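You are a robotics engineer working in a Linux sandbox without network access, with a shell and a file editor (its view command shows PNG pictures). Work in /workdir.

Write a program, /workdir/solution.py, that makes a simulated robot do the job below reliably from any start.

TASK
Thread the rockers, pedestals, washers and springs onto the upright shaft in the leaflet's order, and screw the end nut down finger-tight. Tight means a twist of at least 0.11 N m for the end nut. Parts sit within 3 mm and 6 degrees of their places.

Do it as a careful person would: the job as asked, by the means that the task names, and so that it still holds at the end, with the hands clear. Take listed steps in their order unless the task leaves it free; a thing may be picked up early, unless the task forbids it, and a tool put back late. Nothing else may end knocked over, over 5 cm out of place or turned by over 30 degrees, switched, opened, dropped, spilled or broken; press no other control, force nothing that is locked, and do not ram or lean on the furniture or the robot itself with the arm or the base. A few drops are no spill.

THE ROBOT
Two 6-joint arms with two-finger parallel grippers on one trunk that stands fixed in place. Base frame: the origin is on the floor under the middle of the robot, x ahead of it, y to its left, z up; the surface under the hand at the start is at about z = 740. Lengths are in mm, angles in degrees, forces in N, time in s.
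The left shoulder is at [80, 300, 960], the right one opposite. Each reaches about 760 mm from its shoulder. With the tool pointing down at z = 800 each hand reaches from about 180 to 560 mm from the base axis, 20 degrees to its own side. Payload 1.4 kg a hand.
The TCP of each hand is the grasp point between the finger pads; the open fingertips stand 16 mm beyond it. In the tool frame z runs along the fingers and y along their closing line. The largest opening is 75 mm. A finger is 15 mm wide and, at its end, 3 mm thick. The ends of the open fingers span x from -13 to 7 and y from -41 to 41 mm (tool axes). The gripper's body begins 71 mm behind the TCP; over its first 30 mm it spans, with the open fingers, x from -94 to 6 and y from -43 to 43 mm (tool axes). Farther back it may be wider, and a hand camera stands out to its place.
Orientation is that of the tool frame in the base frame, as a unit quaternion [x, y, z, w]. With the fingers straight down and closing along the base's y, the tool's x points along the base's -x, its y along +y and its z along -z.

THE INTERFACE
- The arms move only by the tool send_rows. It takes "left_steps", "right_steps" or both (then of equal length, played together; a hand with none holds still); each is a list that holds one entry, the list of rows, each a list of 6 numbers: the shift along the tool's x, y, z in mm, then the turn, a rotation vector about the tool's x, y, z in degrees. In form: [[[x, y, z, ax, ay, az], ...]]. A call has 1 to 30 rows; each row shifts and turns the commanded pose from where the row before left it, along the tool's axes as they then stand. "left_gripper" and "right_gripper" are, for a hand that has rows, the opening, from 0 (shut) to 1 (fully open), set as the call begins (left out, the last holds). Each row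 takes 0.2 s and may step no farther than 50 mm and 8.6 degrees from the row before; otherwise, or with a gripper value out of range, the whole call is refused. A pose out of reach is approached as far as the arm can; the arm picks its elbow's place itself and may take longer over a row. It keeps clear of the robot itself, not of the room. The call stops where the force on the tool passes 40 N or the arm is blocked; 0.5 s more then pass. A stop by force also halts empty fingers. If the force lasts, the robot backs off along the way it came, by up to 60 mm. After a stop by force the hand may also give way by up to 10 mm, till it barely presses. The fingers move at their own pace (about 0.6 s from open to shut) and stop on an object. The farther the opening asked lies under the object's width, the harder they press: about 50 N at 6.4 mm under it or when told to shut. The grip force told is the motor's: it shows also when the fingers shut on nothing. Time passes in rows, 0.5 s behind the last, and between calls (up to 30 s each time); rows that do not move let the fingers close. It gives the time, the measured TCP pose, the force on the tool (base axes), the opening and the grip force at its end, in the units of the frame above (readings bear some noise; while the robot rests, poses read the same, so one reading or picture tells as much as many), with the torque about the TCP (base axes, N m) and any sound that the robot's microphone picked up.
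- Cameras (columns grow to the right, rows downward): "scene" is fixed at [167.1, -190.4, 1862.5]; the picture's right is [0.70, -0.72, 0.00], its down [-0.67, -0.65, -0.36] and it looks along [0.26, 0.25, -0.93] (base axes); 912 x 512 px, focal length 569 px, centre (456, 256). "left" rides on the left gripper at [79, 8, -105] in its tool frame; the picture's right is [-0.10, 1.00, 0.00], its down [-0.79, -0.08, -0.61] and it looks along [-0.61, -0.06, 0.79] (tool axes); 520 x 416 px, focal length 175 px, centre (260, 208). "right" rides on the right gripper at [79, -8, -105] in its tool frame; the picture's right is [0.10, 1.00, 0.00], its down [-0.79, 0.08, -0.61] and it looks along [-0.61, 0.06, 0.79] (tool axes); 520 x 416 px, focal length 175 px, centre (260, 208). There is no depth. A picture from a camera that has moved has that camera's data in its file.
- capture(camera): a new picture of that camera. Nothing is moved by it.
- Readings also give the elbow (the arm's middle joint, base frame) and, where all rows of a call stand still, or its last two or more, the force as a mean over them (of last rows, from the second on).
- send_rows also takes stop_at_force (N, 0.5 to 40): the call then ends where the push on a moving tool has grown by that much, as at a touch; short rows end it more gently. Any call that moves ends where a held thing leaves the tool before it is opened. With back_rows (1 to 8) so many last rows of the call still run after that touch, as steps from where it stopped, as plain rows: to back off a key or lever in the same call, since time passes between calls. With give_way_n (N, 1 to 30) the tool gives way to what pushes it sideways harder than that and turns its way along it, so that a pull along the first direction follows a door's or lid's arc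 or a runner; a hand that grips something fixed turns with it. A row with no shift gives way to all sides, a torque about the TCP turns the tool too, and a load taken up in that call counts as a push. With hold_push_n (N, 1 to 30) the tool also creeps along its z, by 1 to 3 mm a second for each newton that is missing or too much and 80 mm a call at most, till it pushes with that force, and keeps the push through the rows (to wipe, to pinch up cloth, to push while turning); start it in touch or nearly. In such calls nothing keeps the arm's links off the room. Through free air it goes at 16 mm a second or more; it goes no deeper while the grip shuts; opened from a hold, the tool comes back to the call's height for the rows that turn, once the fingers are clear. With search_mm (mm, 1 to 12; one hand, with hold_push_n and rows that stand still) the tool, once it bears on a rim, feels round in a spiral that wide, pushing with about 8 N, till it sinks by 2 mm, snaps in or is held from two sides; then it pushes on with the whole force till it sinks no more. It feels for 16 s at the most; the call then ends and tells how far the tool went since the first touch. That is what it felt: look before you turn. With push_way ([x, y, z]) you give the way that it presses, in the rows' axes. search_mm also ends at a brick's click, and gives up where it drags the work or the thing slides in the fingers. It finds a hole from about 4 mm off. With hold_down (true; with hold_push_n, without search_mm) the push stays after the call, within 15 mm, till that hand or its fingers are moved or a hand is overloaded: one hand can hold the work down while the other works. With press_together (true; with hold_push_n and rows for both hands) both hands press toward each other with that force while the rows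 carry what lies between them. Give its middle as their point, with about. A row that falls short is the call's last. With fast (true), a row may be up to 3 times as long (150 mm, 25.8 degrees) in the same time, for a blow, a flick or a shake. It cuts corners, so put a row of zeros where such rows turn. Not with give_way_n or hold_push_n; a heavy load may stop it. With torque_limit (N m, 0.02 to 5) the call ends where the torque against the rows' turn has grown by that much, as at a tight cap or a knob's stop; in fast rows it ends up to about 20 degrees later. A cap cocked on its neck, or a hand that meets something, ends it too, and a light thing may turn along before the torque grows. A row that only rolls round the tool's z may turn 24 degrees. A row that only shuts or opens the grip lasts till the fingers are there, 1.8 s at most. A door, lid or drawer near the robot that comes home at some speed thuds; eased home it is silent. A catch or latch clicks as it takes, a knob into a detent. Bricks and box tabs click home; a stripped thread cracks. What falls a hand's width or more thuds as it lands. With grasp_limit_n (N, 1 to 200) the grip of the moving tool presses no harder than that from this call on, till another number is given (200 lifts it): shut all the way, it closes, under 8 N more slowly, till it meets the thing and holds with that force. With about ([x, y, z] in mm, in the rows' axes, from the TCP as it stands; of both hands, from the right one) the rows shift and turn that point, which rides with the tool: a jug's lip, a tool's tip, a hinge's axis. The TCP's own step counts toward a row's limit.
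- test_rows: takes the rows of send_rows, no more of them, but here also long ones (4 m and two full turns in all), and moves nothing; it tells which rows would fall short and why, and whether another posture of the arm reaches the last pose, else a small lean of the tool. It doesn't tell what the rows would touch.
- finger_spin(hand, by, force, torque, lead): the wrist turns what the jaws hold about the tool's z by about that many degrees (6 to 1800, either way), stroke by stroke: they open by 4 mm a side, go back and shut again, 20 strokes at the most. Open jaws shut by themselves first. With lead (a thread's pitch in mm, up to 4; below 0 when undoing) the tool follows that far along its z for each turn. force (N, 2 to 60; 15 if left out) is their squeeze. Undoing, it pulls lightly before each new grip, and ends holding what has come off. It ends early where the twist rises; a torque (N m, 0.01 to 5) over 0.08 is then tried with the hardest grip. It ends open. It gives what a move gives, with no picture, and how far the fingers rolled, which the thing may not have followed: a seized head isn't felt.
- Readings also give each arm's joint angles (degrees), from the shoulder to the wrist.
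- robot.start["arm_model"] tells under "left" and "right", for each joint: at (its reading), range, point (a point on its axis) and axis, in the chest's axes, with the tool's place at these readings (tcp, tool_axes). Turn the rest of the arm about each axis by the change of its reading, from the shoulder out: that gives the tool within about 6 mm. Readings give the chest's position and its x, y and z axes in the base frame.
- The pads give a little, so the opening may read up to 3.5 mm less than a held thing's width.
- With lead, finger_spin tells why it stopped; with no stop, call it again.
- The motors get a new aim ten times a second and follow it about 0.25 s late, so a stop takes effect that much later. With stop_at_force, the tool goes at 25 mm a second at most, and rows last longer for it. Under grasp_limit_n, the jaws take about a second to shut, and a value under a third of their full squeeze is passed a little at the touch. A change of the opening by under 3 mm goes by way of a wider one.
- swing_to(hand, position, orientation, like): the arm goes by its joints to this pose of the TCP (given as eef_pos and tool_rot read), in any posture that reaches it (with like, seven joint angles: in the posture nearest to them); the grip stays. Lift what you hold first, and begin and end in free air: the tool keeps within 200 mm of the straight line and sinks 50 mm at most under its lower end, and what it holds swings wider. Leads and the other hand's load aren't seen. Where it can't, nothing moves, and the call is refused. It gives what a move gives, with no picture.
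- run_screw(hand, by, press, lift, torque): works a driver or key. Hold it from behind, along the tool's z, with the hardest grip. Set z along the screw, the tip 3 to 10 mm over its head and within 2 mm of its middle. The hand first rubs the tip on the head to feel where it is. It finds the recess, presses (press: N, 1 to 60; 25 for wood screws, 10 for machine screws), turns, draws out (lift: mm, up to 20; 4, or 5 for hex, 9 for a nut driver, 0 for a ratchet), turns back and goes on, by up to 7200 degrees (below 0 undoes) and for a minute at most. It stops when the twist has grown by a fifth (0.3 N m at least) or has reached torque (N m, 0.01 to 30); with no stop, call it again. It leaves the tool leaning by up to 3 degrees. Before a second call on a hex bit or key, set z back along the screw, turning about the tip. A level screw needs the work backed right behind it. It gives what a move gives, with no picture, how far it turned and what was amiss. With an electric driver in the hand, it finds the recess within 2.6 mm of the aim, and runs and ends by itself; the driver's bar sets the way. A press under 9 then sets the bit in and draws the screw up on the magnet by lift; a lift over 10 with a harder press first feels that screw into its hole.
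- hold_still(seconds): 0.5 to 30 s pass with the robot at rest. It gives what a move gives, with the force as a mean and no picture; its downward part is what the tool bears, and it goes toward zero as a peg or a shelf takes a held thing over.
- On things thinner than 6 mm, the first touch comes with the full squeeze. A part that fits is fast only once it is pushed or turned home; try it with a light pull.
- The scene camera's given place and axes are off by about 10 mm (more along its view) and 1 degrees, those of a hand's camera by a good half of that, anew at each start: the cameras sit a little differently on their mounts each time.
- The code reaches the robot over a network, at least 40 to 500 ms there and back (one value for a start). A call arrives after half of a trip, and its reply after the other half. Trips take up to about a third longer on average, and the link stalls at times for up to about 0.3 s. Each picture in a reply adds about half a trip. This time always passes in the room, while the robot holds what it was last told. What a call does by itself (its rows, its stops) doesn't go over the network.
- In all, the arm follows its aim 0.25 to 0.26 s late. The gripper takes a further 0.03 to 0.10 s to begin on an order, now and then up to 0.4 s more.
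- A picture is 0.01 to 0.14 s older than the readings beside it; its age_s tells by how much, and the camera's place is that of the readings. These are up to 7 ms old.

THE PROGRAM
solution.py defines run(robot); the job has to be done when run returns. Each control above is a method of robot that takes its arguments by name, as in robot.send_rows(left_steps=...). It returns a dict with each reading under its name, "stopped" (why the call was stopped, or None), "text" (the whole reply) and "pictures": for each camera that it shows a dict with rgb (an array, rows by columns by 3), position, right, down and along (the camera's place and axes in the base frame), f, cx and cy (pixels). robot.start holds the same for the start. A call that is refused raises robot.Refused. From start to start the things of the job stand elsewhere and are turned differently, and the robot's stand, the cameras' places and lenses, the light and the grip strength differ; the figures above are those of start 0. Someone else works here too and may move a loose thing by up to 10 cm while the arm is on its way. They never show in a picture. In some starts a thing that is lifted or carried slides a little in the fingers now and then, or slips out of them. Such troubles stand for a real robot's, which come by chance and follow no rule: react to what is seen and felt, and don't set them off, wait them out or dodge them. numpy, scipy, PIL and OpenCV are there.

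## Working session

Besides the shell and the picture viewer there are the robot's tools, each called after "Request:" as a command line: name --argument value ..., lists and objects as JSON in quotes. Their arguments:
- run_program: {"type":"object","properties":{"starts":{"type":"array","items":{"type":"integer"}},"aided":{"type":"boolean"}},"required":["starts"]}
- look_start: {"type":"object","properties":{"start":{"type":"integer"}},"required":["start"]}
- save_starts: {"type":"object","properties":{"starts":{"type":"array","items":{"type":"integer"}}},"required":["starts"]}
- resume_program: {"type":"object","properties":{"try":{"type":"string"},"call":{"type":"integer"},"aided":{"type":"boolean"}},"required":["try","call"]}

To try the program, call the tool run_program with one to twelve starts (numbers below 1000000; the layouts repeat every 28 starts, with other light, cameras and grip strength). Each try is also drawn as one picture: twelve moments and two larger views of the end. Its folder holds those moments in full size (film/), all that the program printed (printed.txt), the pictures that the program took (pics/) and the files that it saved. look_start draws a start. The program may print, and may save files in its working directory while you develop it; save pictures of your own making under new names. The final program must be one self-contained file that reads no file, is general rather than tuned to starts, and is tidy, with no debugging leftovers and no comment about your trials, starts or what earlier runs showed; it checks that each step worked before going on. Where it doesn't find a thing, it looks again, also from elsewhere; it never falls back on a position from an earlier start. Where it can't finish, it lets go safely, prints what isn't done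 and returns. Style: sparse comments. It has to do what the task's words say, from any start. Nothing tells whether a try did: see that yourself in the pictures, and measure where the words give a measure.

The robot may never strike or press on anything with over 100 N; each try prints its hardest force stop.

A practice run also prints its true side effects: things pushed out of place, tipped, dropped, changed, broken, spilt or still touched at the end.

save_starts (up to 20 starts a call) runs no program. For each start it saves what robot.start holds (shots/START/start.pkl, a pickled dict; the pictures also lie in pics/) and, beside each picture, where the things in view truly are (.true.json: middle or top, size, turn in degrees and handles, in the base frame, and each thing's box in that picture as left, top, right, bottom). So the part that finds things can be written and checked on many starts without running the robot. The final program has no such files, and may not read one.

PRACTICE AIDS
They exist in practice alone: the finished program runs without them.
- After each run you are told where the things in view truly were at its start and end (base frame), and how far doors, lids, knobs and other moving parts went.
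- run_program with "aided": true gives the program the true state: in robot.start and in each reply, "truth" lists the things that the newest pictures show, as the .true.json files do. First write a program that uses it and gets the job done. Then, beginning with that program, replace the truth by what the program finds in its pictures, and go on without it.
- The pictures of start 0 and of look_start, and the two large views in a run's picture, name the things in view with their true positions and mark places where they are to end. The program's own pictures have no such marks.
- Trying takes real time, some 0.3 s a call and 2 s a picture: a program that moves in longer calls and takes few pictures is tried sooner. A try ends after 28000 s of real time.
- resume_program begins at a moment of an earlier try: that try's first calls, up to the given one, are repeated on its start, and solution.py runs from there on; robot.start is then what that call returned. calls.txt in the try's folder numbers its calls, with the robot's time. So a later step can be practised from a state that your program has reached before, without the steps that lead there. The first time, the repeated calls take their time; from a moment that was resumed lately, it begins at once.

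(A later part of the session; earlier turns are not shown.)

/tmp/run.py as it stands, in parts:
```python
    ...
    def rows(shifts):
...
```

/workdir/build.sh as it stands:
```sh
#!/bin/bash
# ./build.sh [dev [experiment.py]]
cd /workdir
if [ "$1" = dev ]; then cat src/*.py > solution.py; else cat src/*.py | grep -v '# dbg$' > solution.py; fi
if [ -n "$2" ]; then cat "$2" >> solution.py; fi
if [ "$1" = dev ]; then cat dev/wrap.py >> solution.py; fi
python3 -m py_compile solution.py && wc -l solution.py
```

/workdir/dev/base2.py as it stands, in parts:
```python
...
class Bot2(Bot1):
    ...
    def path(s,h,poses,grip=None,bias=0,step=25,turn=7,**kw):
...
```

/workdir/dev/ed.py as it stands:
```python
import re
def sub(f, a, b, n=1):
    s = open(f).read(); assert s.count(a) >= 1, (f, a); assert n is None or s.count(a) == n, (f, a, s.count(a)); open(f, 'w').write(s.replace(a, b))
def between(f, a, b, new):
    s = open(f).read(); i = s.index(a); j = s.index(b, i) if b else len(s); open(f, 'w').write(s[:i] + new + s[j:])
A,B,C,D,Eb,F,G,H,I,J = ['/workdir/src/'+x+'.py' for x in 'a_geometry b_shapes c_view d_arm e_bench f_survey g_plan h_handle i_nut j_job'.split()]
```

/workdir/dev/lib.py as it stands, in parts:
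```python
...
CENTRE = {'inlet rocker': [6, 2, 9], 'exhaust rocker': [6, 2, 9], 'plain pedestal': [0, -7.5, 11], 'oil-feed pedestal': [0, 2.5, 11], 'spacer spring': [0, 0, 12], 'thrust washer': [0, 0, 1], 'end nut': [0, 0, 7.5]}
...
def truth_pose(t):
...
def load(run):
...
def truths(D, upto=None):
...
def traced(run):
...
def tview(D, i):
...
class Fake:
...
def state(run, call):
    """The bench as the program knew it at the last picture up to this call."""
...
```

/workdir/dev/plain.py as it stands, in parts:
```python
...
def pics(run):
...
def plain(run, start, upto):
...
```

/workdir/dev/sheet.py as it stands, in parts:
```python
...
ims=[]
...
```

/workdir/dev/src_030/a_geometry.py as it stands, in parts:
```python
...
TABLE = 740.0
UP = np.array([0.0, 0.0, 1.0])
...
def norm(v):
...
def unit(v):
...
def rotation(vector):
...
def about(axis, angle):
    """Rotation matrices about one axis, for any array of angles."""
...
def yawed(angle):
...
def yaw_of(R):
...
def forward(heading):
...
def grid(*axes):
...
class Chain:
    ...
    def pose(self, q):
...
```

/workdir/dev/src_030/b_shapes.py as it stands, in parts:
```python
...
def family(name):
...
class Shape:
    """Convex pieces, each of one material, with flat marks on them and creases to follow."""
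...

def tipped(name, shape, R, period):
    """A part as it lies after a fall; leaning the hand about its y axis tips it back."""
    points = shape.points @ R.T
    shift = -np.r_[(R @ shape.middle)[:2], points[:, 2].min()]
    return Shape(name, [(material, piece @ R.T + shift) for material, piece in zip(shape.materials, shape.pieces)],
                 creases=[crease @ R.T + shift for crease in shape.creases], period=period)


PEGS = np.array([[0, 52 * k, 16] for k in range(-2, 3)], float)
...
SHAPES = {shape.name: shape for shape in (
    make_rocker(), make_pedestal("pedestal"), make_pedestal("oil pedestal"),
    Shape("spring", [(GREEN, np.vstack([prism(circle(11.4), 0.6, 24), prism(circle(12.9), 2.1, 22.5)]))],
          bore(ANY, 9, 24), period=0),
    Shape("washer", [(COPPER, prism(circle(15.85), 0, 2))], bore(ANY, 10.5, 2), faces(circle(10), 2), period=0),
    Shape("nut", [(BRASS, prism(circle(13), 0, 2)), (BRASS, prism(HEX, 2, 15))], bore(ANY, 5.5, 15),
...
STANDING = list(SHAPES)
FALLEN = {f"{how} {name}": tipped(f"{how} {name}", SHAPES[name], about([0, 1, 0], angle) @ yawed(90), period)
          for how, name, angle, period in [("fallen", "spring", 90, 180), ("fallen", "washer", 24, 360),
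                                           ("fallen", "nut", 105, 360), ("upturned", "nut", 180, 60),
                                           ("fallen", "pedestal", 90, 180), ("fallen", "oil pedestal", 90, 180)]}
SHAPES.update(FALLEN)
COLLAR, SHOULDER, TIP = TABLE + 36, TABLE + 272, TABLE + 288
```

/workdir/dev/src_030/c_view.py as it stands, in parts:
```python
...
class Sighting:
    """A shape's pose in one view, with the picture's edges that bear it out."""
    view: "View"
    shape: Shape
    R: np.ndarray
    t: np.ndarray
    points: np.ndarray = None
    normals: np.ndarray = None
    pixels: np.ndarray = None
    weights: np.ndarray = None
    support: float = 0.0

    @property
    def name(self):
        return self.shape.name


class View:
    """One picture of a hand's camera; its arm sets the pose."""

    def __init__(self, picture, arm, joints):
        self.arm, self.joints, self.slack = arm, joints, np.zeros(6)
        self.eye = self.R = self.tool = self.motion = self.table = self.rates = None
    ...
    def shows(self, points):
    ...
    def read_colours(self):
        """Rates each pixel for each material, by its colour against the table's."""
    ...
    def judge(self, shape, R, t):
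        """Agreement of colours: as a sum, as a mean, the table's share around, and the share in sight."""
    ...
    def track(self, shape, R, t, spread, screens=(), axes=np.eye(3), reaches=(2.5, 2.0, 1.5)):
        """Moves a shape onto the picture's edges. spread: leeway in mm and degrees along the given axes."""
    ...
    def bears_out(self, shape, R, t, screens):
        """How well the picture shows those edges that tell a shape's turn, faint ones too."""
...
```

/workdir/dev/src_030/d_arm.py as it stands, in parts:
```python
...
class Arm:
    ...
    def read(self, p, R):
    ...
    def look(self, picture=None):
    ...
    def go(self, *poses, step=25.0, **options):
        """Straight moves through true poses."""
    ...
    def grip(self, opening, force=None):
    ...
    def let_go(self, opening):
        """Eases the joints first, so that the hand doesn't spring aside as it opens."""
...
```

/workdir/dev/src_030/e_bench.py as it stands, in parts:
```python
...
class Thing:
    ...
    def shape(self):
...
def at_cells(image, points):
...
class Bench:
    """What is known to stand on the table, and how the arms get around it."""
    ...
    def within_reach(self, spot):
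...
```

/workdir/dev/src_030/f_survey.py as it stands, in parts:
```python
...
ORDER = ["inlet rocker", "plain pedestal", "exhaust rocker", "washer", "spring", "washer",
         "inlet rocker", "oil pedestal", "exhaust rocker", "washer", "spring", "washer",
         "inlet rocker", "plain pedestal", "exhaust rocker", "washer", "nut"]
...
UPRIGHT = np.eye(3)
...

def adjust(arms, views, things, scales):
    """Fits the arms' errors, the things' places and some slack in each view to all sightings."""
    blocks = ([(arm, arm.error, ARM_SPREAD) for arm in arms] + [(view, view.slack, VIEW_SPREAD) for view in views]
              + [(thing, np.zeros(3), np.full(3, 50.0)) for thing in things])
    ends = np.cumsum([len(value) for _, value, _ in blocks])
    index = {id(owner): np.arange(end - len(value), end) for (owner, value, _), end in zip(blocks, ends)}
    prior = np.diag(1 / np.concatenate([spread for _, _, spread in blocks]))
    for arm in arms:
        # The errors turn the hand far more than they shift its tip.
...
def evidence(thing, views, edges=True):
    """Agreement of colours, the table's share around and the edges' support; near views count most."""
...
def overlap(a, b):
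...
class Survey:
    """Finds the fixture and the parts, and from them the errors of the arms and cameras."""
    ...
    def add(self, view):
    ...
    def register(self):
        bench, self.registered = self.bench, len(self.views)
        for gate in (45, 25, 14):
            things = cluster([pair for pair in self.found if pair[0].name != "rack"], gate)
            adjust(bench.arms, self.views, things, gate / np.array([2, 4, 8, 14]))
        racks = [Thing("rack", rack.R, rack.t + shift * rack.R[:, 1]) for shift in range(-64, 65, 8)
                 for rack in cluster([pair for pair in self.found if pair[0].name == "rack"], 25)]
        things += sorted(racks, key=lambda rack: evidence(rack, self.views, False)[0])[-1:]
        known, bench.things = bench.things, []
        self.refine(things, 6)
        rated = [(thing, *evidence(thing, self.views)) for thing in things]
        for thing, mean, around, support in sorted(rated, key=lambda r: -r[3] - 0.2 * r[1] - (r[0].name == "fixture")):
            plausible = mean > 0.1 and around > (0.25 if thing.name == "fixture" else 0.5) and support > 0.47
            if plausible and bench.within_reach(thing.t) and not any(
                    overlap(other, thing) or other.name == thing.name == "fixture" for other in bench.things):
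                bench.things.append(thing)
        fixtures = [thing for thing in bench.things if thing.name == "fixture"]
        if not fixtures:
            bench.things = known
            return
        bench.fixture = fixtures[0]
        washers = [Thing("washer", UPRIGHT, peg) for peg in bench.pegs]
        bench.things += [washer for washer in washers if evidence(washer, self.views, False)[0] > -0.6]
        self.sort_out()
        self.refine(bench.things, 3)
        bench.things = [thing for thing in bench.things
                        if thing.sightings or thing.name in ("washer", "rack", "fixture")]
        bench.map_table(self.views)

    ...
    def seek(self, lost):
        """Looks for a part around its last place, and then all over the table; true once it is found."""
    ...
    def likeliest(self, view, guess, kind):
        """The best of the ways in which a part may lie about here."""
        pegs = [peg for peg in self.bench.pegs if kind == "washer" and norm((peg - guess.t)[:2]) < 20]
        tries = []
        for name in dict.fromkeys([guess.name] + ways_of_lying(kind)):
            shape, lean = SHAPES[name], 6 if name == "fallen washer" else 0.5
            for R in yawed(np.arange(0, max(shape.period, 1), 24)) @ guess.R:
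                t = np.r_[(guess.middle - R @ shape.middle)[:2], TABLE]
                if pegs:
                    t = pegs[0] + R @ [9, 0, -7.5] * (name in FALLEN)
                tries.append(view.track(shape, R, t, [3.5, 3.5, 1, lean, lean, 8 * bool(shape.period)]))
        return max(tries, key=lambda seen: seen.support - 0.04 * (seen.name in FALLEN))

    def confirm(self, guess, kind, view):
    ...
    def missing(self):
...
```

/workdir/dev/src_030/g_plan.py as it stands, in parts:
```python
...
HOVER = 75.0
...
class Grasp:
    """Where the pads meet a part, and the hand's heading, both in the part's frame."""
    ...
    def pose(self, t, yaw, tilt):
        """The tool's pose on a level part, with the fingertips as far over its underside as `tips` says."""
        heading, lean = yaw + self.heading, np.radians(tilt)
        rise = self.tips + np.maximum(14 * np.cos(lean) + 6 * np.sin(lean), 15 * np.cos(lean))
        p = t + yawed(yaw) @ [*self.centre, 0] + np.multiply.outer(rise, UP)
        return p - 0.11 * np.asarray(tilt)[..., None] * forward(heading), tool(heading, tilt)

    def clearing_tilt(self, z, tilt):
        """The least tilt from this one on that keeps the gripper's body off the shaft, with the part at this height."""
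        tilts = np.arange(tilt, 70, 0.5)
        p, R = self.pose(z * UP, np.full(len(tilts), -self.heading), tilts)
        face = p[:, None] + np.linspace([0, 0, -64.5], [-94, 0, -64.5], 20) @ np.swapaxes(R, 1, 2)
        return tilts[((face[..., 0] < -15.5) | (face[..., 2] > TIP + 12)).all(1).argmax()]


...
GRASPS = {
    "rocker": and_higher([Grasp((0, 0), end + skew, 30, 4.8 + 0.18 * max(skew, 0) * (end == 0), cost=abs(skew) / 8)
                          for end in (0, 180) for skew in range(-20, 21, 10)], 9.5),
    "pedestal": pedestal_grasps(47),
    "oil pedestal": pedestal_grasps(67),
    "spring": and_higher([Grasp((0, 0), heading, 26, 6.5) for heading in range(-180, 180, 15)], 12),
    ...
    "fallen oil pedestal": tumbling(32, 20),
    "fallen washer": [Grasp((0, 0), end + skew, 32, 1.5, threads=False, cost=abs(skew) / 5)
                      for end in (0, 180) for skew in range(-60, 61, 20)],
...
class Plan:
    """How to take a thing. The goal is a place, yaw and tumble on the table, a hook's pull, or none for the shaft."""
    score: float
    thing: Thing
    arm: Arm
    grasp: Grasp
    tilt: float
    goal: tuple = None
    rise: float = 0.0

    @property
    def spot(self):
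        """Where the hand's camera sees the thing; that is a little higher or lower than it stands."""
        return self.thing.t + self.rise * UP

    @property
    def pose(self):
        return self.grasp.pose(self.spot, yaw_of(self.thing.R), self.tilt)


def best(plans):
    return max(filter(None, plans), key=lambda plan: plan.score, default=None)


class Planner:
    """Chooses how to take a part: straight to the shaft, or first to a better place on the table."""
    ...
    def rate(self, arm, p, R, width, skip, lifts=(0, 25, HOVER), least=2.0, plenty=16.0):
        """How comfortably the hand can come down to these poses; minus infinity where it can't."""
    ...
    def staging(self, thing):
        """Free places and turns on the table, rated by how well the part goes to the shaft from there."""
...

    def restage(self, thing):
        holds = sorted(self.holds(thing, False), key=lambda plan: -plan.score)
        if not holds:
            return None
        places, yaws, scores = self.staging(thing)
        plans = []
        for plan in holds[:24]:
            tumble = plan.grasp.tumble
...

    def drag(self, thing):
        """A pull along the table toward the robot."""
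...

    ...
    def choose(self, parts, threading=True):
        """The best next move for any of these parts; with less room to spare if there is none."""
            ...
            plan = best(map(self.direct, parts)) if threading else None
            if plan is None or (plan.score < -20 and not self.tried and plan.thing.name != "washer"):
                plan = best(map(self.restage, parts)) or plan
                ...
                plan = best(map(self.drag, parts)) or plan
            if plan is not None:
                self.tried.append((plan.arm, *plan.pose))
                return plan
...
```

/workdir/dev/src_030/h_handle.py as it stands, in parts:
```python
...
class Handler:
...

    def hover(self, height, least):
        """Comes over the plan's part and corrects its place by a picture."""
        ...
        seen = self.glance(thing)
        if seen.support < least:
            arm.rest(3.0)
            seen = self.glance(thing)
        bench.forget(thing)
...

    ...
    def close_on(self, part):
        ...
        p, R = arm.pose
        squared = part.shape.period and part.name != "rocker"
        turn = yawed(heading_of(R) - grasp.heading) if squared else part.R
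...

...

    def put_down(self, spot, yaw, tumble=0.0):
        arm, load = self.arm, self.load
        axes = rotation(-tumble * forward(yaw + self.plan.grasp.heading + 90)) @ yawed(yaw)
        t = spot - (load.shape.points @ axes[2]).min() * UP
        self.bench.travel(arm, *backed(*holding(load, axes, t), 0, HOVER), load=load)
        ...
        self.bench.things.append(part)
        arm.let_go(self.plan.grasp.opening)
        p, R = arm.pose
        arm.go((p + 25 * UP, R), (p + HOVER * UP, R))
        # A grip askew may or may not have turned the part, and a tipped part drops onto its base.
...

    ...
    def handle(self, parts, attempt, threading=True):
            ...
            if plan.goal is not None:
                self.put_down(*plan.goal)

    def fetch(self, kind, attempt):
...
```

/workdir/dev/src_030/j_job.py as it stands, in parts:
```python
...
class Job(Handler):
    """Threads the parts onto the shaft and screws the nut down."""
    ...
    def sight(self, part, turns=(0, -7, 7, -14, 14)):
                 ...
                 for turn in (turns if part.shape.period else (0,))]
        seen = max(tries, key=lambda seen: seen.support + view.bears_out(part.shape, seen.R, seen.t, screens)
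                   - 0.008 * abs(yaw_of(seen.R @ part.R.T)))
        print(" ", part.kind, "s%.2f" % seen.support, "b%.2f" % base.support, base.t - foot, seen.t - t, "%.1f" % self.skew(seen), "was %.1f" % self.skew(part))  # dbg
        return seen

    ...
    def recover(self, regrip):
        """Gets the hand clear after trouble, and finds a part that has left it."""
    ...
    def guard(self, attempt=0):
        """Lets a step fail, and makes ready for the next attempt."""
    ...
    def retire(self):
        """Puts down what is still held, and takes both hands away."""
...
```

```bash
cd /workdir && cat > /tmp/t.py <<'E'
exec(open('/workdir/dev/plain.py').read())
start = load('031_start1004')['start']
b = Bench(Fake(start)); S = Survey(b); arms = {a.name: a for a in b.arms}; k = 0
for n, cam, p in pics('030_start1004'):
    if n > 36: break
    v = arms[cam].look(p); v.n = n; m = len(S.found); S.add(v); k += 1
    print(n, cam, [(s.name, s.t[:2].round().tolist(), round(float(s.support),2)) for s, _ in S.found[m:] if s.t[0] > 640 and s.t[1] > -150])
    if k in (10, 14, 15):
        S.register()
        for t in b.things:
            if t.t[0] > 640 and t.t[1] > -150: print('   ', t.kind, t.t, evidence(t, S.views)*100, [(s.view.n, round(float(s.support),2), int(norm(t.middle-s.view.eye))) for s in t.sightings], at_cells(b.to_edge, t.t))
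E
OMP_NUM_THREADS=1 python3 /tmp/t.py; cat runs/030_start1004/pics/081_left.json;  cat runs/030_start1004/pics/036_right.json; python3 dev/sheet.py 030_start1004 1 0,0,520,416 25,32,36,83,85,88 0.8
```

```text
0 left []
0 right []
3 left []
5 left []
8 left [('rocker', [749.0, -21.0], 0.49)]
10 left []
13 right []
15 right []
18 right []
20 right []
23 left []
25 left [('oil pedestal', [730.0, -28.0], 0.51)]
29 right []
32 right []
36 right []
{"position": [651.3, 85.4, 846.9], "right": [0.5456, 0.3345, 0.7684], "down": [-0.6742, -0.3695, 0.6395], "along": [0.4978, -0.867, 0.024], "f": 175.3, "cx": 260.0, "cy": 208.0, "age_s": 0.123}{"position": [458.2, -22.9, 954.9], "right": [-0.1077, 0.9932, -0.0422], "down": [0.2478, 0.068, 0.9665], "along": [0.9628, 0.0937, -0.2535], "f": 175.3, "cx": 260.0, "cy": 208.0, "age_s": 0.098}
```

View /workdir/dev/sheet.png

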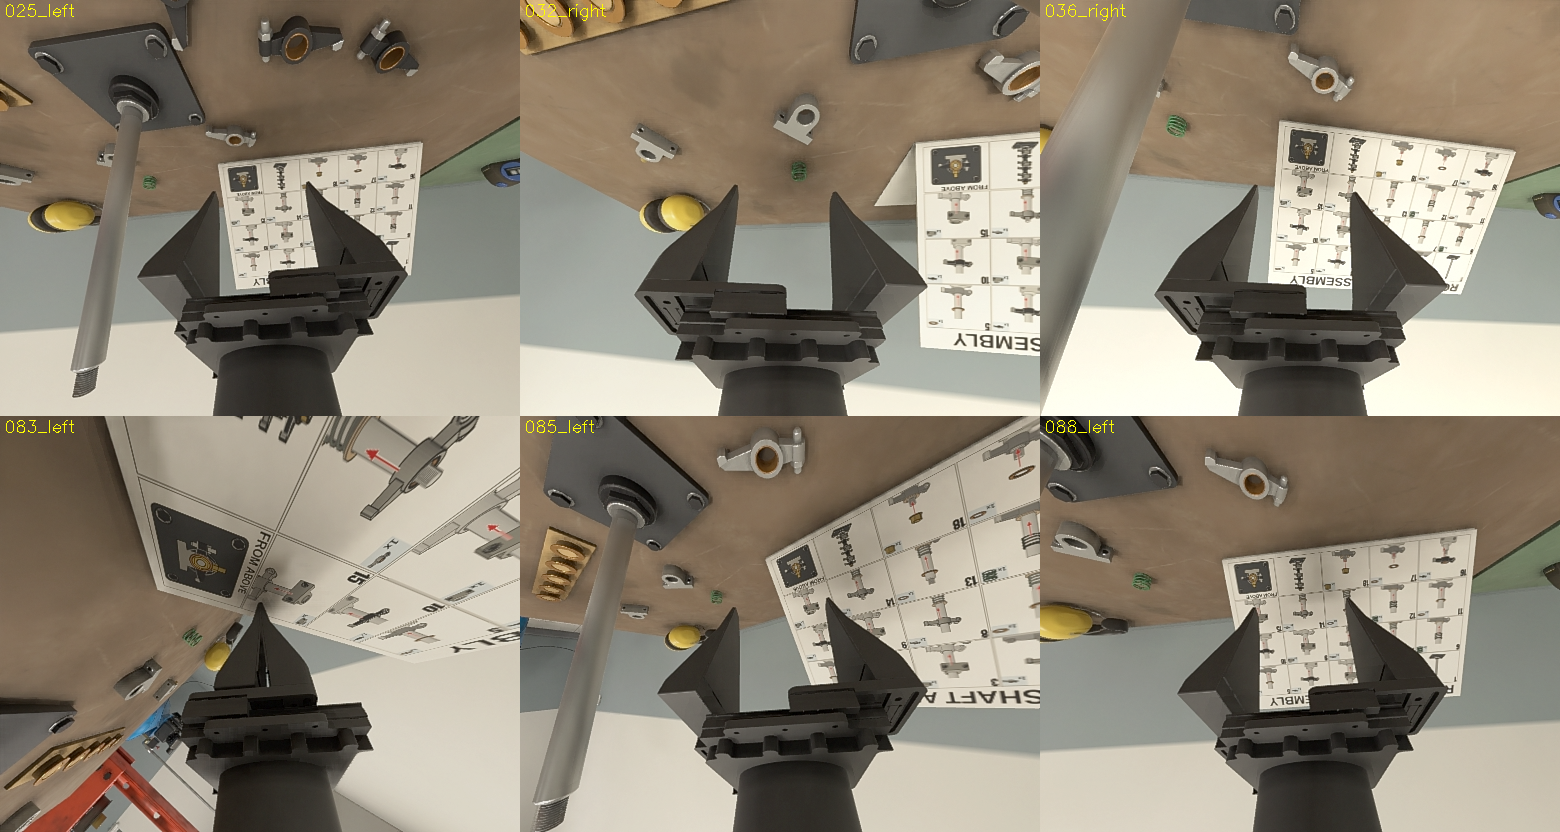

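```bash
cd /workdir && cat > dev/phantoms.py <<'E'
# evidence of real and false candidates in recorded surveys
exec(open('/workdir/dev/lib.py').read())
ev0 = evidence
for run in sys.argv[1:]:
    if not os.path.exists(f'/workdir/runs/{run}/log.pkl'): continue
    D = traced(run); b = Bench(Fake(D['start'])); S = Survey(b); arms = {a.name: a for a in b.arms}
    for a in b.arms: S.add(a.look(D['start']['pictures'][a.name]))
    ends = [k for k, s in D['out'] if s.startswith('missing')]
    if not ends: continue
    n = 0; rows = []
    def evidence(thing, views, edges=True):
        e = ev0(thing, views, edges)
        if edges: rows.append((thing, e))
        return e
    for i, V in D['views'].items():
        if i == 0 or i > ends[0] or 'calibrate' in V['where']: continue
        a = arms[V['arm']]; pic = dict(D['log'][i - 1][2]['pictures'][a.name]); pic['rgb'] = cv2.imread(V['file'])[:, :, ::-1].copy(); a.waist = V['joints'][0]; a.width = V['width']
        S.add(a.look(pic)); n += 1
        if n == 8: S.register(); rows.clear()
    S.register()
    T = [truth_pose(t)[1] for t in truths(D, ends[0]) if t['name'] in CENTRE] + [b.fixture.t]
    real = np.array([e for t, e in rows if any(t is x for x in b.things) and t.name not in ('fixture', 'rack', 'washer')])
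    false = [(t.name[:6], t.t[:2].round().astype(int).tolist(), (100 * e).round().astype(int).tolist()) for t, e in rows if min(norm((t.t - p)[:2]) for p in T) > 60 and e[0] > 0 and e[1] > .3 and e[2] > .35 and t.name != 'rack']
    print(run, 'real min', (100 * real.min(0)).round(), false, flush=True)
E
export OMP_NUM_THREADS=1; R=($(ls runs | grep -E '^02[5-9]')); (python3 dev/phantoms.py ${R[@]:0:11} > /tmp/p1 2>&1 &  python3 dev/phantoms.py ${R[@]:11} > /tmp/p2 2>&1; wait); cat /tmp/p1 /tmp/p2 | cut -c1-260
```

```text
025_start25 real min [59. 98. 75.] []
025_start26 real min [44. 89. 64.] [('nut', [386, -49], [79, 100, 79]), ('nut', [386, -50], [78, 100, 73]), ('pedest', [672, 515], [97, 49, 40])]
025_start3 real min [43. 89. 67.] [('fixtur', [870, 13], [93, 36, 40])]
026_start30 real min [48. 94. 77.] [('nut', [343, 79], [84, 100, 90]), ('nut', [343, 78], [85, 100, 78]), ('rocker', [636, 237], [66, 44, 45]), ('fixtur', [683, 249], [87, 55, 45])]
026_start32 real min [46. 97. 75.] []
026_start34 real min [65. 80. 78.] [('nut', [556, -13], [65, 98, 86]), ('nut', [556, -15], [65, 98, 83]), ('pedest', [798, 76], [90, 40, 52])]
026_start36 real min [45. 91. 71.] []
027_start34 real min [66. 80. 80.] [('nut', [555, -15], [66, 98, 83]), ('nut', [556, -13], [66, 98, 84])]
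027_start38 real min [36. 98. 77.] [('nut', [527, -341], [79, 100, 84]), ('nut', [527, -341], [79, 100, 89]), ('pedest', [698, 80], [96, 49, 51])]
027_start40 real min [44. 96. 73.] []
027_start41 real min [50. 65. 72.] [('pedest', [754, 198], [95, 47, 53]), ('fixtur', [783, 257], [92, 35, 38])]
027_start42 real min [51. 86. 72.] [('nut', [361, -37], [83, 99, 80]), ('oil pe', [707, 389], [73, 50, 38]), ('nut', [361, -37], [82, 99, 75])]
027_start44 real min [55. 52. 72.] [('nut', [369, -93], [69, 100, 83])]
028_start46 real min [27. 66. 72.] [('nut', [542, 54], [26, 67, 75]), ('nut', [542, 54], [27, 66, 76])]
028_start51 real min [39. 96. 73.] [('nut', [701, -218], [60, 100, 81])]
028_start55 real min [43. 58. 60.] [('pedest', [730, 43], [98, 33, 38]), ('nut', [881, -513], [51, 62, 46])]
029_start56 real min [42. 92. 74.] [('oil pe', [710, 454], [91, 45, 41])]
029_start57 real min [57. 78. 78.] [('nut', [492, -433], [58, 100, 90]), ('fixtur', [695, 36], [77, 51, 39]), ('oil pe', [748, 361], [86, 49, 51])]
029_start63 real min [44. 97. 67.] [('fixtur', [719, 75], [91, 49, 38])]
029_start65 real min [32. 94. 69.] []
029_start67 real min [55. 95. 74.] [('oil pe', [701, -42], [81, 38, 36])]
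029_start71 real min [39. 87. 66.] [('rocker', [629, 140], [55, 50, 37])]
```

```bash
cd /workdir && cat > dev/mirror.py <<'E'
# true against mirrored rocker in recorded near views
exec(open('/workdir/dev/lib.py').read())
ro = SHAPES['rocker']; F = about([1, 0, 0], 180)
mi = Shape('rocker', [(m, p @ F.T + 18 * UP) for m, p in zip(ro.materials, ro.pieces)], ro.marks, [c @ F.T + 18 * UP for c in ro.creases])
rows = []
for run in sys.argv[1:]:
    D = traced(run)
    for i, V in D['views'].items():
        if not V.get('file') or i == 0: continue
        near = [(R, t, k) for n, R, t, k in V['things'] if n == 'rocker' and t[2] < 745 and norm(t - V['eye']) < 260]
        if not near or V['load']: continue
        v = tview(D, i); v.read_colours()
        for R, t, k in near:
            if not v.shows(ro.points @ R.T + t).all(): continue
            steep = (v.eye[2] - 740) / norm(t - v.eye)
            if steep < 0.75: continue
            out = []
            for sh in (ro, mi):
                s = max((v.track(sh, yawed(d) @ R, t, [3.5, 3.5, 1, .5, .5, 8]) for d in (-8, 8)), key=lambda s: s.support)
                out.append([s.support, v.judge(sh, s.R, s.t)[1], v.bears_out(sh, s.R, s.t, [])])
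            if max(out[0][0], out[1][0]) > 0.55: rows.append((run, i, k[0], norm(t - v.eye), steep, *np.ravel(out)))
pickle.dump(rows, open('/tmp/mirror_%s.pkl' % sys.argv[1], 'wb'))
E
export OMP_NUM_THREADS=1; rm -f /tmp/mirror_*; R=($(ls runs | grep -E '^02[7-9]')); (python3 dev/mirror.py ${R[@]:0:7} &  python3 dev/mirror.py ${R[@]:7}; wait); python3 - <<'E'
import pickle,glob,numpy as np
np.set_printoptions(precision=2,suppress=True,linewidth=200)
rows=sum((pickle.load(open(f,'rb')) for f in glob.glob('/tmp/mirror_*')),[])
for k in 'ie':
  for lo,hi in ((0,190),(190,260)):
    A=np.array([r[3:] for r in rows if r[2]==k and lo<r[3]<hi]); d=A[:,2:5]-A[:,5:8]
    print(k,lo,len(A)); 
    for j,n in enumerate(['support','colour','bears']): print('  ',n,np.percentile(d[:,j],[0,2,10,50,90]), 'true',np.percentile(A[:,2+j],[2,50]))
    print('   sum', np.percentile(d[:,0]+d[:,1]+d[:,2],[0,2,10,50,90]), np.percentile(d[:,0]+d[:,2],[0,2,10,50,90]))
E
```

```text
i 0 1
   support [0.1 0.1 0.1 0.1 0.1] true [0.69 0.69]
   colour [0.09 0.09 0.09 0.09 0.09] true [0.67 0.67]
   bears [0.16 0.16 0.16 0.16 0.16] true [0.55 0.55]
   sum [0.35 0.35 0.35 0.35 0.35] [0.26 0.26 0.26 0.26 0.26]
i 190 36
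   support [-0.17 -0.06  0.05  0.09  0.12] true [0.55 0.75]
   colour [-0.57 -0.13  0.09  0.14  0.17] true [0.44 0.8 ]
   bears [-0.12 -0.03  0.07  0.12  0.16] true [0.44 0.62]
   sum [-0.86 -0.18  0.25  0.34  0.43] [-0.29 -0.09  0.14  0.2   0.27]Traceback (most recent call last):
  File "<stdin>", line 6, in <module>
IndexError: too many indices for array: array is 1-dimensional, but 2 were indexed
```

```bash
cd /workdir && sed -i "s/< 260\]/< 330]/; s/steep < 0.75/steep < 0.6/" dev/mirror.py; export OMP_NUM_THREADS=1; rm -f /tmp/mirror_*; R=($(ls runs | grep -E '^02[6-9]')); (python3 dev/mirror.py ${R[@]:0:9} &  python3 dev/mirror.py ${R[@]:9}; wait); python3 - <<'E'
import pickle,glob,numpy as np
np.set_printoptions(precision=2,suppress=True,linewidth=200)
rows=sum((pickle.load(open(f,'rb')) for f in glob.glob('/tmp/mirror_*')),[])
for k in 'ie':
  for lo,hi,s0,s1 in ((0,260,.75,1),(260,330,.75,1),(0,260,.6,.75)):
    A=np.array([r[3:] for r in rows if r[2]==k and lo<r[3]<hi and s0<r[4]<=s1]); d=A[:,2:5]-A[:,5:8]
    print(k,lo,s0,len(A), *[(n,np.percentile(d[:,j],[0,5,50])) for j,n in enumerate(['support','colour','bears'])], 'sum', np.percentile(d.sum(1),[0,5,50]))
for r in rows:
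    d=np.array(r[5:8])-r[8:11]
    if d.sum()<0.1: print(r[:3], np.array(r[3:]))
E
```

```text
i 0 0.75 43 ('support', array([-0.17,  0.03,  0.09])) ('colour', array([-0.57,  0.08,  0.14])) ('bears', array([-0.12,  0.06,  0.12])) sum [-0.86  0.25  0.34]
i 260 0.75 10 ('support', array([-0.19, -0.08,  0.08])) ('colour', array([-0.22, -0.08,  0.11])) ('bears', array([-0.09, -0.03,  0.08])) sum [-0.5  -0.17  0.28]
i 0 0.6 37 ('support', array([0.04, 0.07, 0.15])) ('colour', array([0.04, 0.06, 0.13])) ('bears', array([0.05, 0.1 , 0.24])) sum [0.32 0.35 0.52]
e 0 0.75 40 ('support', array([-0.04,  0.05,  0.11])) ('colour', array([-0.11,  0.09,  0.15])) ('bears', array([-0.03,  0.1 ,  0.17])) sum [-0.18  0.29  0.44]
e 260 0.75 7 ('support', array([0.1 , 0.1 , 0.14])) ('colour', array([0.03, 0.05, 0.16])) ('bears', array([0.15, 0.15, 0.2 ])) sum [0.36 0.39 0.48]
e 0 0.6 33 ('support', array([0.1 , 0.11, 0.17])) ('colour', array([-0.02,  0.04,  0.15])) ('bears', array([0.19, 0.21, 0.26])) sum [0.4  0.43 0.57]
('029_start56', 52, 'e') [219.07   0.95   0.64   0.31   0.46   0.68   0.42   0.49]
('029_start67', 23, 'i') [260.31   0.85   0.39   0.44   0.42   0.58   0.66   0.51]
('029_start71', 18, 'i') [308.31   0.7    0.48   0.68   0.51   0.66   0.67   0.54]
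('027_start34', 23, 'i') [234.73   0.91   0.41   0.06   0.36   0.58   0.63   0.48]
```

```bash
cd /workdir && cat > /tmp/e.py <<'E'
exec(open('/workdir/dev/ed.py').read())
between(B, 'def tipped(', 'PEGS = ', '''def tipped(name, shape, R, period):
    """A part as it lies after a fall, with the middle of its bore over the origin."""
    shift = -np.r_[R[:2, 2] * shape.height / 2, (shape.points @ R[2]).min()]
    return Shape(name, [(material, piece @ R.T + shift) for material, piece in zip(shape.materials, shape.pieces)],
                 shape.marks if R[2, 2] < -0.99 else (), [crease @ R.T + shift for crease in shape.creases], period)


''')
between(B, 'FALLEN = {', 'SHAPES.update', '''FALLEN = {f"{how} {name}": tipped(f"{how} {name}", SHAPES[name], about([0, 1, 0], pitch) @ R, period)
          for how, name, R, pitch, period in [
              ("fallen", "spring", yawed(90), 90, 180), ("fallen", "washer", yawed(90), 24, 360),
              ("fallen", "nut", yawed(90), 105, 360), ("upturned", "nut", yawed(90), 180, 60),
              ("fallen", "pedestal", yawed(90), 90, 180), ("fallen", "oil pedestal", yawed(90), 90, 180),
              ("upturned", "rocker", about([1, 0, 0], 180), 0, 360)]}
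''')
sub(C, '''    @property
    def name(self):
        return self.shape.name
''', '''    @property
    def name(self):
        return self.shape.name

    def merit(self, screens=()):
        return self.support + self.view.bears_out(self.shape, self.R, self.t, screens)
''')
sub(J, '''        seen = max(tries, key=lambda seen: seen.support + view.bears_out(part.shape, seen.R, seen.t, screens)
                   - 0.008 * abs(yaw_of(seen.R @ part.R.T)))
''', '''        seen = max(tries, key=lambda seen: seen.merit(screens) - 0.008 * abs(yaw_of(seen.R @ part.R.T)))
''')
# phantoms
sub(F, '''            plausible = mean > 0.1 and around > (0.25 if thing.name == "fixture" else 0.5) and support > 0.47
            if plausible and bench.within_reach(thing.t) and not any(
                    overlap(other, thing) or other.name == thing.name == "fixture" for other in bench.things):
                bench.things.append(thing)
''', '''            plausible = mean > 0.1 and support > 0.47 and stands_out(thing, around, support)
            wanted = sum(family(other.name) == family(thing.name) for other in bench.things) < how_many(thing.name)
            if plausible and wanted and bench.within_reach(thing.t) and not any(
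                    overlap(other, thing) for other in bench.things):
                bench.things.append(thing)
''')
sub(F, '''def adjust(''', '''def how_many(name):
    return max(sum(family(kind) == family(name) for kind in ORDER), 1)


def stands_out(thing, around, support):
    """The drawings on the leaflet have less table around them than real parts, and their edges fit less well."""
    return around > 0.25 if thing.name == "fixture" else around > 0.5 and around + support > 1.12


def adjust(''')
sub(F, '''        return max(tries, key=lambda seen: seen.support - 0.04 * (seen.name in FALLEN))
''', '''        if family(kind) == "rocker":
            return max(tries, key=lambda seen: seen.merit() + view.judge(seen.shape, seen.R, seen.t)[1])
        return max(tries, key=lambda seen: seen.support - 0.04 * (seen.name in FALLEN))
''')
# grasps
sub(G, "np.maximum(14 * np.cos(lean) + 6 * np.sin(lean), 15 * np.cos(lean))", "np.maximum(14 * np.cos(lean) + 6 * np.abs(np.sin(lean)), 15 * np.cos(lean))")
sub(G, '''    def clearing_tilt(''', '''    @property
    def tumbled(self):
        return rotation(-self.tumble * forward(self.heading + 90))

    def landing(self, shape, t, yaw, tilt):
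        """The tool's pose as it sets the part down, tumbled about the closing line."""
        (p, R), axes = self.pose(0, 0.0, tilt), yawed(yaw) @ self.tumbled
        return t - (shape.points @ self.tumbled[2]).min() * UP + axes @ p, axes @ R

    def clearing_tilt(''')
sub(G, '''    "fallen washer": [''', '''    "upturned rocker": [Grasp((0, 0), end, 30, 4.8, (tilt,), False, cost, tumble) for end in (0, 180)
                        for tilt, tumble, cost in ((-44, 110, 0), (56, -106, 2))] + [
        Grasp((0, 0), end + skew, 30, 4.8, threads=False, cost=16 + abs(skew) / 8)
        for end in (0, 180) for skew in (-15, 0, 15)],
    "fallen washer": [''')
between(G, '    def restage(self, thing):', '    def drag(self', '''    def tipping(self, thing, places, yaws):
        """How well a fallen part could be tipped back at each of these places."""
        ratings = [np.full(len(yaws), -40.0)]
        for arm, grasp in product(self.bench.arms, GRASPS[thing.name]):
            if grasp.tumble:
                poses = grasp.pose(places, yaws, *grasp.tilts), grasp.landing(thing.shape, places, yaws, *grasp.tilts)
                ratings.append(sum(self.rate(arm, *pose, grasp.opening, [thing], (0, HOVER)) for pose in poses))
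        return np.max(ratings, 0)

    def restage(self, thing):
        holds = sorted(self.holds(thing, False), key=lambda plan: -plan.score)
        if not holds:
            return None
        places, yaws, scores = self.staging(thing)
        later = self.tipping(thing, places, yaws) if thing.fallen and thing.name != "fallen washer" else 0
        plans = []
        for plan in holds[:24]:
            p, R = plan.grasp.landing(thing.shape, places, yaws, plan.tilt)
            total = scores + self.rate(plan.arm, p, R, plan.grasp.opening, [thing], (0, HOVER))
            total += (0 if plan.grasp.tumble else later) - norm(places - thing.t) / 80
            if np.isfinite(total).any():
                i = total.argmax()
                plans.append(replace(plan, score=plan.score + total[i], goal=(places[i], yaws[i])))
        return best(plans)

''')
sub(G, "The goal is a place, yaw and tumble on the table, a hook's pull, or none for the shaft.", "The goal is a place and yaw on the table, a hook's pull, or none for the shaft.")
sub(H, '''    def put_down(self, spot, yaw, tumble=0.0):
        arm, load = self.arm, self.load
        axes = rotation(-tumble * forward(yaw + self.plan.grasp.heading + 90)) @ yawed(yaw)
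''', '''    def put_down(self, spot, yaw, tumbled=UPRIGHT):
        arm, load, axes = self.arm, self.load, yawed(yaw) @ tumbled
''')
sub(H, "self.put_down(*plan.goal)", "self.put_down(*plan.goal, plan.grasp.tumbled)")
sub(H, 'part.shape.period and part.name != "rocker"', 'part.shape.period and family(part.name) != "rocker"')
sub(H, '''        arm.let_go(self.plan.grasp.opening)
        p, R = arm.pose
        arm.go((p + 25''', '''        arm.let_go(self.plan.grasp.opening + 14 * (part.name == "upturned rocker"))
        p, R = arm.pose
        arm.go((p + 25''')
sub(H, '''        if seen.support < least:
            self.survey.seek(thing)
''', '''        if seen.support < least or (least > 0.4 and self.mirrored(seen, thing)):
            if thing.kind in self.survey.missing():
                self.survey.seek(thing)
''')
sub(H, '''    def hover(self''', '''    def mirrored(self, seen, thing):
        """Whether a rocker lies on its other face than it was thought to."""
        other = {"rocker": "upturned rocker", "upturned rocker": "rocker"}.get(seen.name)
        if other is None:
            return False
        screens = self.bench.screens(seen.view, thing)
        twin = seen.view.track(SHAPES[other], seen.R, seen.t, [1, 1, 1, 0.6, 0.6, 4], screens)
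        print("  mirror %.2f %.2f" % (seen.merit(screens), twin.merit(screens)))  # dbg
        return twin.merit(screens) > seen.merit(screens) + 0.08

    def hover(self''')
E
python3 /tmp/e.py && ./build.sh dev && cat > /tmp/t.py <<'E'
exec(open('/workdir/dev/lib.py').read())
D, b = state('031_start1004', 60)
P = Planner(b)
import time
for th in [t for t in b.things if t.name == 'rocker']:
    th.name = 'upturned rocker'; t0 = time.time(); P.tried = []
    for k in range(2):
        p = P.choose([th]); print(th.t, '%.0f' % yaw_of(th.R), p and (p.arm.name, p.grasp.heading, p.tilt, getattr(p.grasp, 'tumble', 'hook'), round(p.score), p.goal), '%.1f s' % (time.time() - t0))
        if p is None or isinstance(p.grasp, Hook) or p.grasp.tumble: break
        old = th.t, th.R; th.t, th.R = p.goal[0], yawed(p.goal[1])
    print()
    th.name = 'rocker'
E
OMP_NUM_THREADS=1 python3 /tmp/t.py
```

```text
2392 solution.py
[382.9 201.7 740. ] -57 ('left', -90, np.float64(20.0), 'hook', 25, array([-35. ,  60.6,   0. ])) 3.3 s

[514.2 189.7 740. ] 66 ('left', -90, np.float64(20.0), 'hook', 29, array([-67.6,  18.1,   0. ])) 3.7 s

[437.5  -8.  740. ] -14 ('left', -90, np.float64(20.0), 'hook', 28, array([-67.6,  18.1,   0. ])) 4.3 s

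[491.3  87.  740. ] 90 ('left', -90, np.float64(20.0), 'hook', 25, array([-49.5,  49.5,   0. ])) 4.6 s

[376.2  84.8 740. ] 38 ('left', 180, np.float64(-44.0), 110, -12, (array([400.,  80., 740.]), np.float64(210.0))) 0.4 s
```

```bash
cd /workdir && cat > /tmp/e.py <<'E'
exec(open('/workdir/dev/ed.py').read())
between(G, '''            if plan is None or (plan.score < -20''', '''            if plan is not None:
''', '''            if plan is None or (plan.falls_below(-20) and not self.tried):
                plan = best(map(self.restage, parts)) or plan
            if plan is None or (plan.falls_below(-28) and len(self.tried) < 3):
                plan = best(map(self.drag, parts)) or plan
''')
sub(G, '''        return self.grasp.pose(self.spot, yaw_of(self.thing.R), self.tilt)
''', '''        return self.grasp.pose(self.spot, yaw_of(self.thing.R), self.tilt)

    def falls_below(self, score):
        """Whether another way is worth a thought; for washers and fallen parts there is no better one."""
        return self.score < score and self.thing.name != "washer" and not self.thing.fallen
''')
E
python3 /tmp/e.py && ./build.sh dev && OMP_NUM_THREADS=1 python3 /tmp/t.py
```

```text
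2396 solution.py
[382.9 201.7 740. ] -57 ('left', 15, np.float64(0.0), 0.0, -39, (array([360., 200., 740.]), np.float64(225.0))) 0.4 s
[360. 200. 740.] -135 ('left', 180, np.float64(-44.0), 110, -20, (array([400., 240., 740.]), np.float64(225.0))) 0.9 s

[514.2 189.7 740. ] 66 ('left', 180, np.float64(0.0), 0.0, -45, (array([400., 320., 740.]), np.float64(120.0))) 0.5 s
[400. 320. 740.] 120 ('left', 180, np.float64(-44.0), 110, -26, (array([480., 240., 740.]), np.float64(135.0))) 1.0 s

[437.5  -8.  740. ] -14 ('left', 0, np.float64(15.0), 0.0, -58, (array([400.,   0., 740.]), np.float64(0.0))) 0.5 s
[400.   0. 740.] 0 ('left', 0, np.float64(0.0), 0.0, -57, (array([400.,   0., 740.]), np.float64(0.0))) 0.9 s

[491.3  87.  740. ] 90 ('left', 180, np.float64(15.0), 0.0, -59, (array([520.,  40., 740.]), np.float64(105.0))) 0.6 s
[520.  40. 740.] 105 ('left', 180, np.float64(15.0), 0.0, -59, (array([520.,  40., 740.]), np.float64(105.0))) 1.2 s

[376.2  84.8 740. ] 38 ('left', 180, np.float64(-44.0), 110, -12, (array([400.,  80., 740.]), np.float64(210.0))) 0.5 s
```

```bash
cd /workdir && cat > /tmp/t2.py <<'E'
exec(open('/workdir/dev/lib.py').read())
D, b = state('031_start1004', 60)
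b.things = [b.fixture]; P = Planner(b); arm = b.arms[0]; sh = SHAPES['upturned rocker']
x, y, h = grid(np.arange(320, 561, 40), np.arange(-120, 361, 40), np.arange(0, 360, 15)); pl = np.c_[x, y, np.full(len(x), TABLE)]
for tilt, tumble in ((56, -106), (56, -100), (52, -100), (58, -104), (-44, 110), (-38, 104), (-34, 102), (-30, 100)):
  for end in (0, 180):
    g = Grasp((0, 0), end, 30, 4.8, (tilt,), False, 0, tumble)
    a = P.rate(arm, *g.pose(pl, h - end, tilt), 44, [], (0, HOVER)); p, R = g.landing(sh, pl, h - end, tilt); c = P.rate(arm, p, R, 44, [], (0, HOVER))
    print(tilt, tumble, end, 'pick n', np.isfinite(a).sum(), 'best %.0f' % a.max(), 'n>-10', (a > -10).sum(), '| land z %.0f n' % (p[0, 2] - TABLE), np.isfinite(c).sum(), 'best %.0f' % c.max(), 'n>-10', (c > -10).sum(), np.unique(h[c > -10]))
E
OMP_NUM_THREADS=1 python3 /tmp/t2.py
```

```text
56 -106 0 pick n 0 best -inf n>-10 0 | land z 50 n 444 best 0 n>-10 393 [ 45.  60.  75.  90. 105. 120. 135. 195. 210. 225. 240. 255. 270. 285. 300.]
56 -106 180 pick n 0 best -inf n>-10 0 | land z 37 n 451 best 0 n>-10 407 [ 45.  60.  75.  90. 105. 120. 135. 195. 210. 225. 240. 255. 270. 285. 300.]
56 -100 0 pick n 0 best -inf n>-10 0 | land z 51 n 499 best 0 n>-10 434 [ 45.  60.  75.  90. 105. 120. 135. 195. 210. 225. 240. 255. 270. 285. 300. 315.]
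56 -100 180 pick n 0 best -inf n>-10 0 | land z 39 n 515 best 0 n>-10 449 [ 30.  45.  60.  75.  90. 105. 120. 135. 195. 210. 225. 240. 255. 270. 285. 300. 315.]
52 -100 0 pick n 817 best 0 n>-10 762 | land z 50 n 462 best 0 n>-10 413 [ 45.  60.  75.  90. 105. 120. 135. 195. 210. 225. 240. 255. 270. 285. 300.]
52 -100 180 pick n 817 best 0 n>-10 762 | land z 39 n 471 best 0 n>-10 418 [ 45.  60.  75.  90. 105. 120. 135. 195. 210. 225. 240. 255. 270. 285. 300.]
58 -104 0 pick n 0 best -inf n>-10 0 | land z 50 n 481 best 0 n>-10 424 [ 45.  60.  75.  90. 105. 120. 135. 195. 210. 225. 240. 255. 270. 285. 300.]
58 -104 180 pick n 0 best -inf n>-10 0 | land z 38 n 491 best 0 n>-10 435 [ 45.  60.  75.  90. 105. 120. 135. 195. 210. 225. 240. 255. 270. 285. 300. 315.]
-44 110 0 pick n 537 best -1 n>-10 462 | land z 34 n 0 best -inf n>-10 0 []
-44 110 180 pick n 537 best -1 n>-10 462 | land z 47 n 670 best -8 n>-10 554 [  0.  15.  30.  45.  60.  75. 225. 240. 255. 270. 285. 300. 315. 330. 345.]
-38 104 0 pick n 616 best 0 n>-10 549 | land z 36 n 0 best -inf n>-10 0 []
-38 104 180 pick n 616 best 0 n>-10 549 | land z 48 n 671 best -6 n>-10 570 [  0.  15.  30.  45.  60.  75. 225. 240. 255. 270. 285. 300. 315. 330. 345.]
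-34 102 0 pick n 676 best 0 n>-10 595 | land z 36 n 0 best -inf n>-10 0 []
-34 102 180 pick n 676 best 0 n>-10 595 | land z 48 n 0 best -inf n>-10 0 []
-30 100 0 pick n 724 best 0 n>-10 654 | land z 36 n 0 best -inf n>-10 0 []
-30 100 180 pick n 724 best 0 n>-10 654 | land z 48 n 0 best -inf n>-10 0 []
```

```bash
cd /workdir && sed -i 's/for tilt, tumble in (.*):$/for tilt, tumble in ((52, -104), (52, -106), (52, -108), (52, -110), (-44, 106), (-44, 108), (-47, 111)):/' /tmp/t2.py && OMP_NUM_THREADS=1 python3 /tmp/t2.py | cut -c1-100
```

```text
52 -104 0 pick n 817 best 0 n>-10 762 | land z 50 n 429 best 0 n>-10 378 [ 45.  60.  75.  90. 105. 1
52 -104 180 pick n 817 best 0 n>-10 762 | land z 37 n 433 best 0 n>-10 388 [ 45.  60.  75.  90. 105.
52 -106 0 pick n 817 best 0 n>-10 762 | land z 49 n 413 best 0 n>-10 365 [ 45.  60.  75.  90. 105. 1
52 -106 180 pick n 817 best 0 n>-10 762 | land z 37 n 420 best -5 n>-10 326 [ 45.  60.  75.  90. 105
52 -108 0 pick n 817 best 0 n>-10 762 | land z 48 n 395 best 0 n>-10 354 [ 45.  60.  75.  90. 105. 1
52 -108 180 pick n 817 best 0 n>-10 762 | land z 36 n 0 best -inf n>-10 0 []
52 -110 0 pick n 817 best 0 n>-10 762 | land z 48 n 377 best -0 n>-10 335 [ 45.  60.  75.  90. 105. 
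52 -110 180 pick n 817 best 0 n>-10 762 | land z 35 n 0 best -inf n>-10 0 []
-44 106 0 pick n 537 best -1 n>-10 462 | land z 36 n 714 best -10 n>-10 564 [  0.  15.  30.  45.  60
-44 106 180 pick n 537 best -1 n>-10 462 | land z 48 n 717 best 0 n>-10 667 [  0.  15.  30.  45.  60
-44 108 0 pick n 537 best -1 n>-10 462 | land z 35 n 0 best -inf n>-10 0 []
-44 108 180 pick n 537 best -1 n>-10 462 | land z 47 n 696 best 0 n>-10 654 [  0.  15.  30.  45.  60
-47 111 0 pick n 497 best -10 n>-10 0 | land z 34 n 0 best -inf n>-10 0 []
-47 111 180 pick n 497 best -10 n>-10 0 | land z 47 n 696 best -1 n>-10 650 [  0.  15.  30.  45.  60
```

```bash
cd /workdir && cat > /tmp/e.py <<'E'
exec(open('/workdir/dev/ed.py').read())
between(G, '    "upturned rocker": [', '    "fallen washer"', '''    "upturned rocker": [Grasp((0, 0), end, 30, 4.8, (tilt,), False, cost, tumble)
                        for end, tilt, tumble, cost in ((0, 52, -109, 0), (180, -42, 107, 2), (180, 52, -103, 4))] + [
        Grasp((0, 0), end + skew, 30, 4.8, threads=False, cost=16 + abs(skew) / 8)
        for end in (0, 180) for skew in (-15, 0, 15)],
''')
between(G, '    def tipping(', '    def restage(', '''    def tipping(self, thing, places, yaws):
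        """How well a fallen part could be taken at each of these places, to be tipped back."""
        ratings = [np.full(len(yaws), -40.0)]
        for arm, grasp in product(self.bench.arms, GRASPS[thing.name]):
            if grasp.tumble:
                poses = grasp.pose(places, yaws, *grasp.tilts), grasp.landing(thing.shape, places, yaws, *grasp.tilts)
                here, there = (self.rate(arm, *pose, grasp.opening, [thing], (0, HOVER)) for pose in poses)
                ratings.append(here + there.max() - grasp.cost)
        return np.max(ratings, 0)

''')
E
python3 /tmp/e.py && ./build.sh dev && OMP_NUM_THREADS=1 python3 /tmp/t.py
cat > dev/exp_toss.py <<'E'

def _truth(self, label):
    T = [t for t in self.bench.arms[0].robot.log[-1][2].get("truth") or []]
    return T
def _run(self):
    import os
    rng = np.random.default_rng(int(self.bench.arms[0].chain.tcp[2] * 1000) % 1000)
    self.survey.run()
    print("missing", self.survey.missing())
    bench = self.bench
    kinds = TOSS
    for kind in kinds:
        self.planner.tried = []
        try:
            parts = [t for t in bench.things if t.kind == kind]
            if not parts: continue
            parts.sort(key=lambda t: (not t.fallen, rng.random()))
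            hidden = parts[1:]
            for t in hidden: t.kind = "later"
            missing = self.survey.missing
            self.survey.missing = lambda: [kind]
            try:
                for attempt in range(8):
                    with self.guard(attempt):
                        if self.load is None: self.fetch(kind, attempt)
                if self.load is None:
                    print("LOST", kind); continue
                arm = self.arm; p, R = self.plan.pose
                h, move = rng.uniform(60, 200), rng.choice([0, 0, 15, 28])
                way = unit((np.array([430, 0, 0]) - p) * [1, 1, 0] + 200 * forward(rng.uniform(0, 360))) * move
                opening = self.plan.grasp.width + rng.choice([0.5, 2, 4])
                with suppress(Trouble):
                    arm.go((p + h * UP, R))
                    arm.go((p + (h + 8) * UP + way, R), (p + (h + 16) * UP + 2 * way, R), opening=opening)
                    arm.grip(self.plan.grasp.opening)
                load, self.load = self.load, None
                found = self.survey.seek(replace(load, t=np.r_[p[:2], TABLE]))
                print("dropped", kind, "%.0f" % h, move, found, found and (bench.things[-1].name, bench.things[-1].t, "%.0f" % yaw_of(bench.things[-1].R)))
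            finally:
                for t in hidden: t.kind = kind
                self.survey.missing = missing
        except self.failures as trouble:
            print("trouble", trouble)
            with suppress(*self.failures): self.recover(True)
    self.retire()
Job.run = _run
TOSS = ["inlet rocker", "exhaust rocker"] * 9 + ["plain pedestal", "oil pedestal", "nut"] * 3
E
./build.sh dev dev/exp_toss.py
```

```text
2397 solution.py
[382.9 201.7 740. ] -57 ('left', 0, np.float64(52.0), -109, -9, (array([400., 240., 740.]), np.float64(90.0))) 0.4 s

[514.2 189.7 740. ] 66 ('left', 0, np.float64(15.0), 0.0, -23, (array([560., 200., 740.]), np.float64(270.0))) 0.6 s
[560. 200. 740.] -90 ('left', 0, np.float64(52.0), -109, -6, (array([560., 200., 740.]), np.float64(105.0))) 1.2 s

[437.5  -8.  740. ] -14 ('left', 0, np.float64(52.0), -109, -2, (array([400.,   0., 740.]), np.float64(210.0))) 0.6 s

[491.3  87.  740. ] 90 ('left', 180, np.float64(52.0), -103, -7, (array([480.,  80., 740.]), np.float64(270.0))) 0.5 s

[376.2  84.8 740. ] 38 ('left', 0, np.float64(52.0), -109, -4, (array([400.,  80., 740.]), np.float64(210.0))) 0.4 s

2444 solution.py
```

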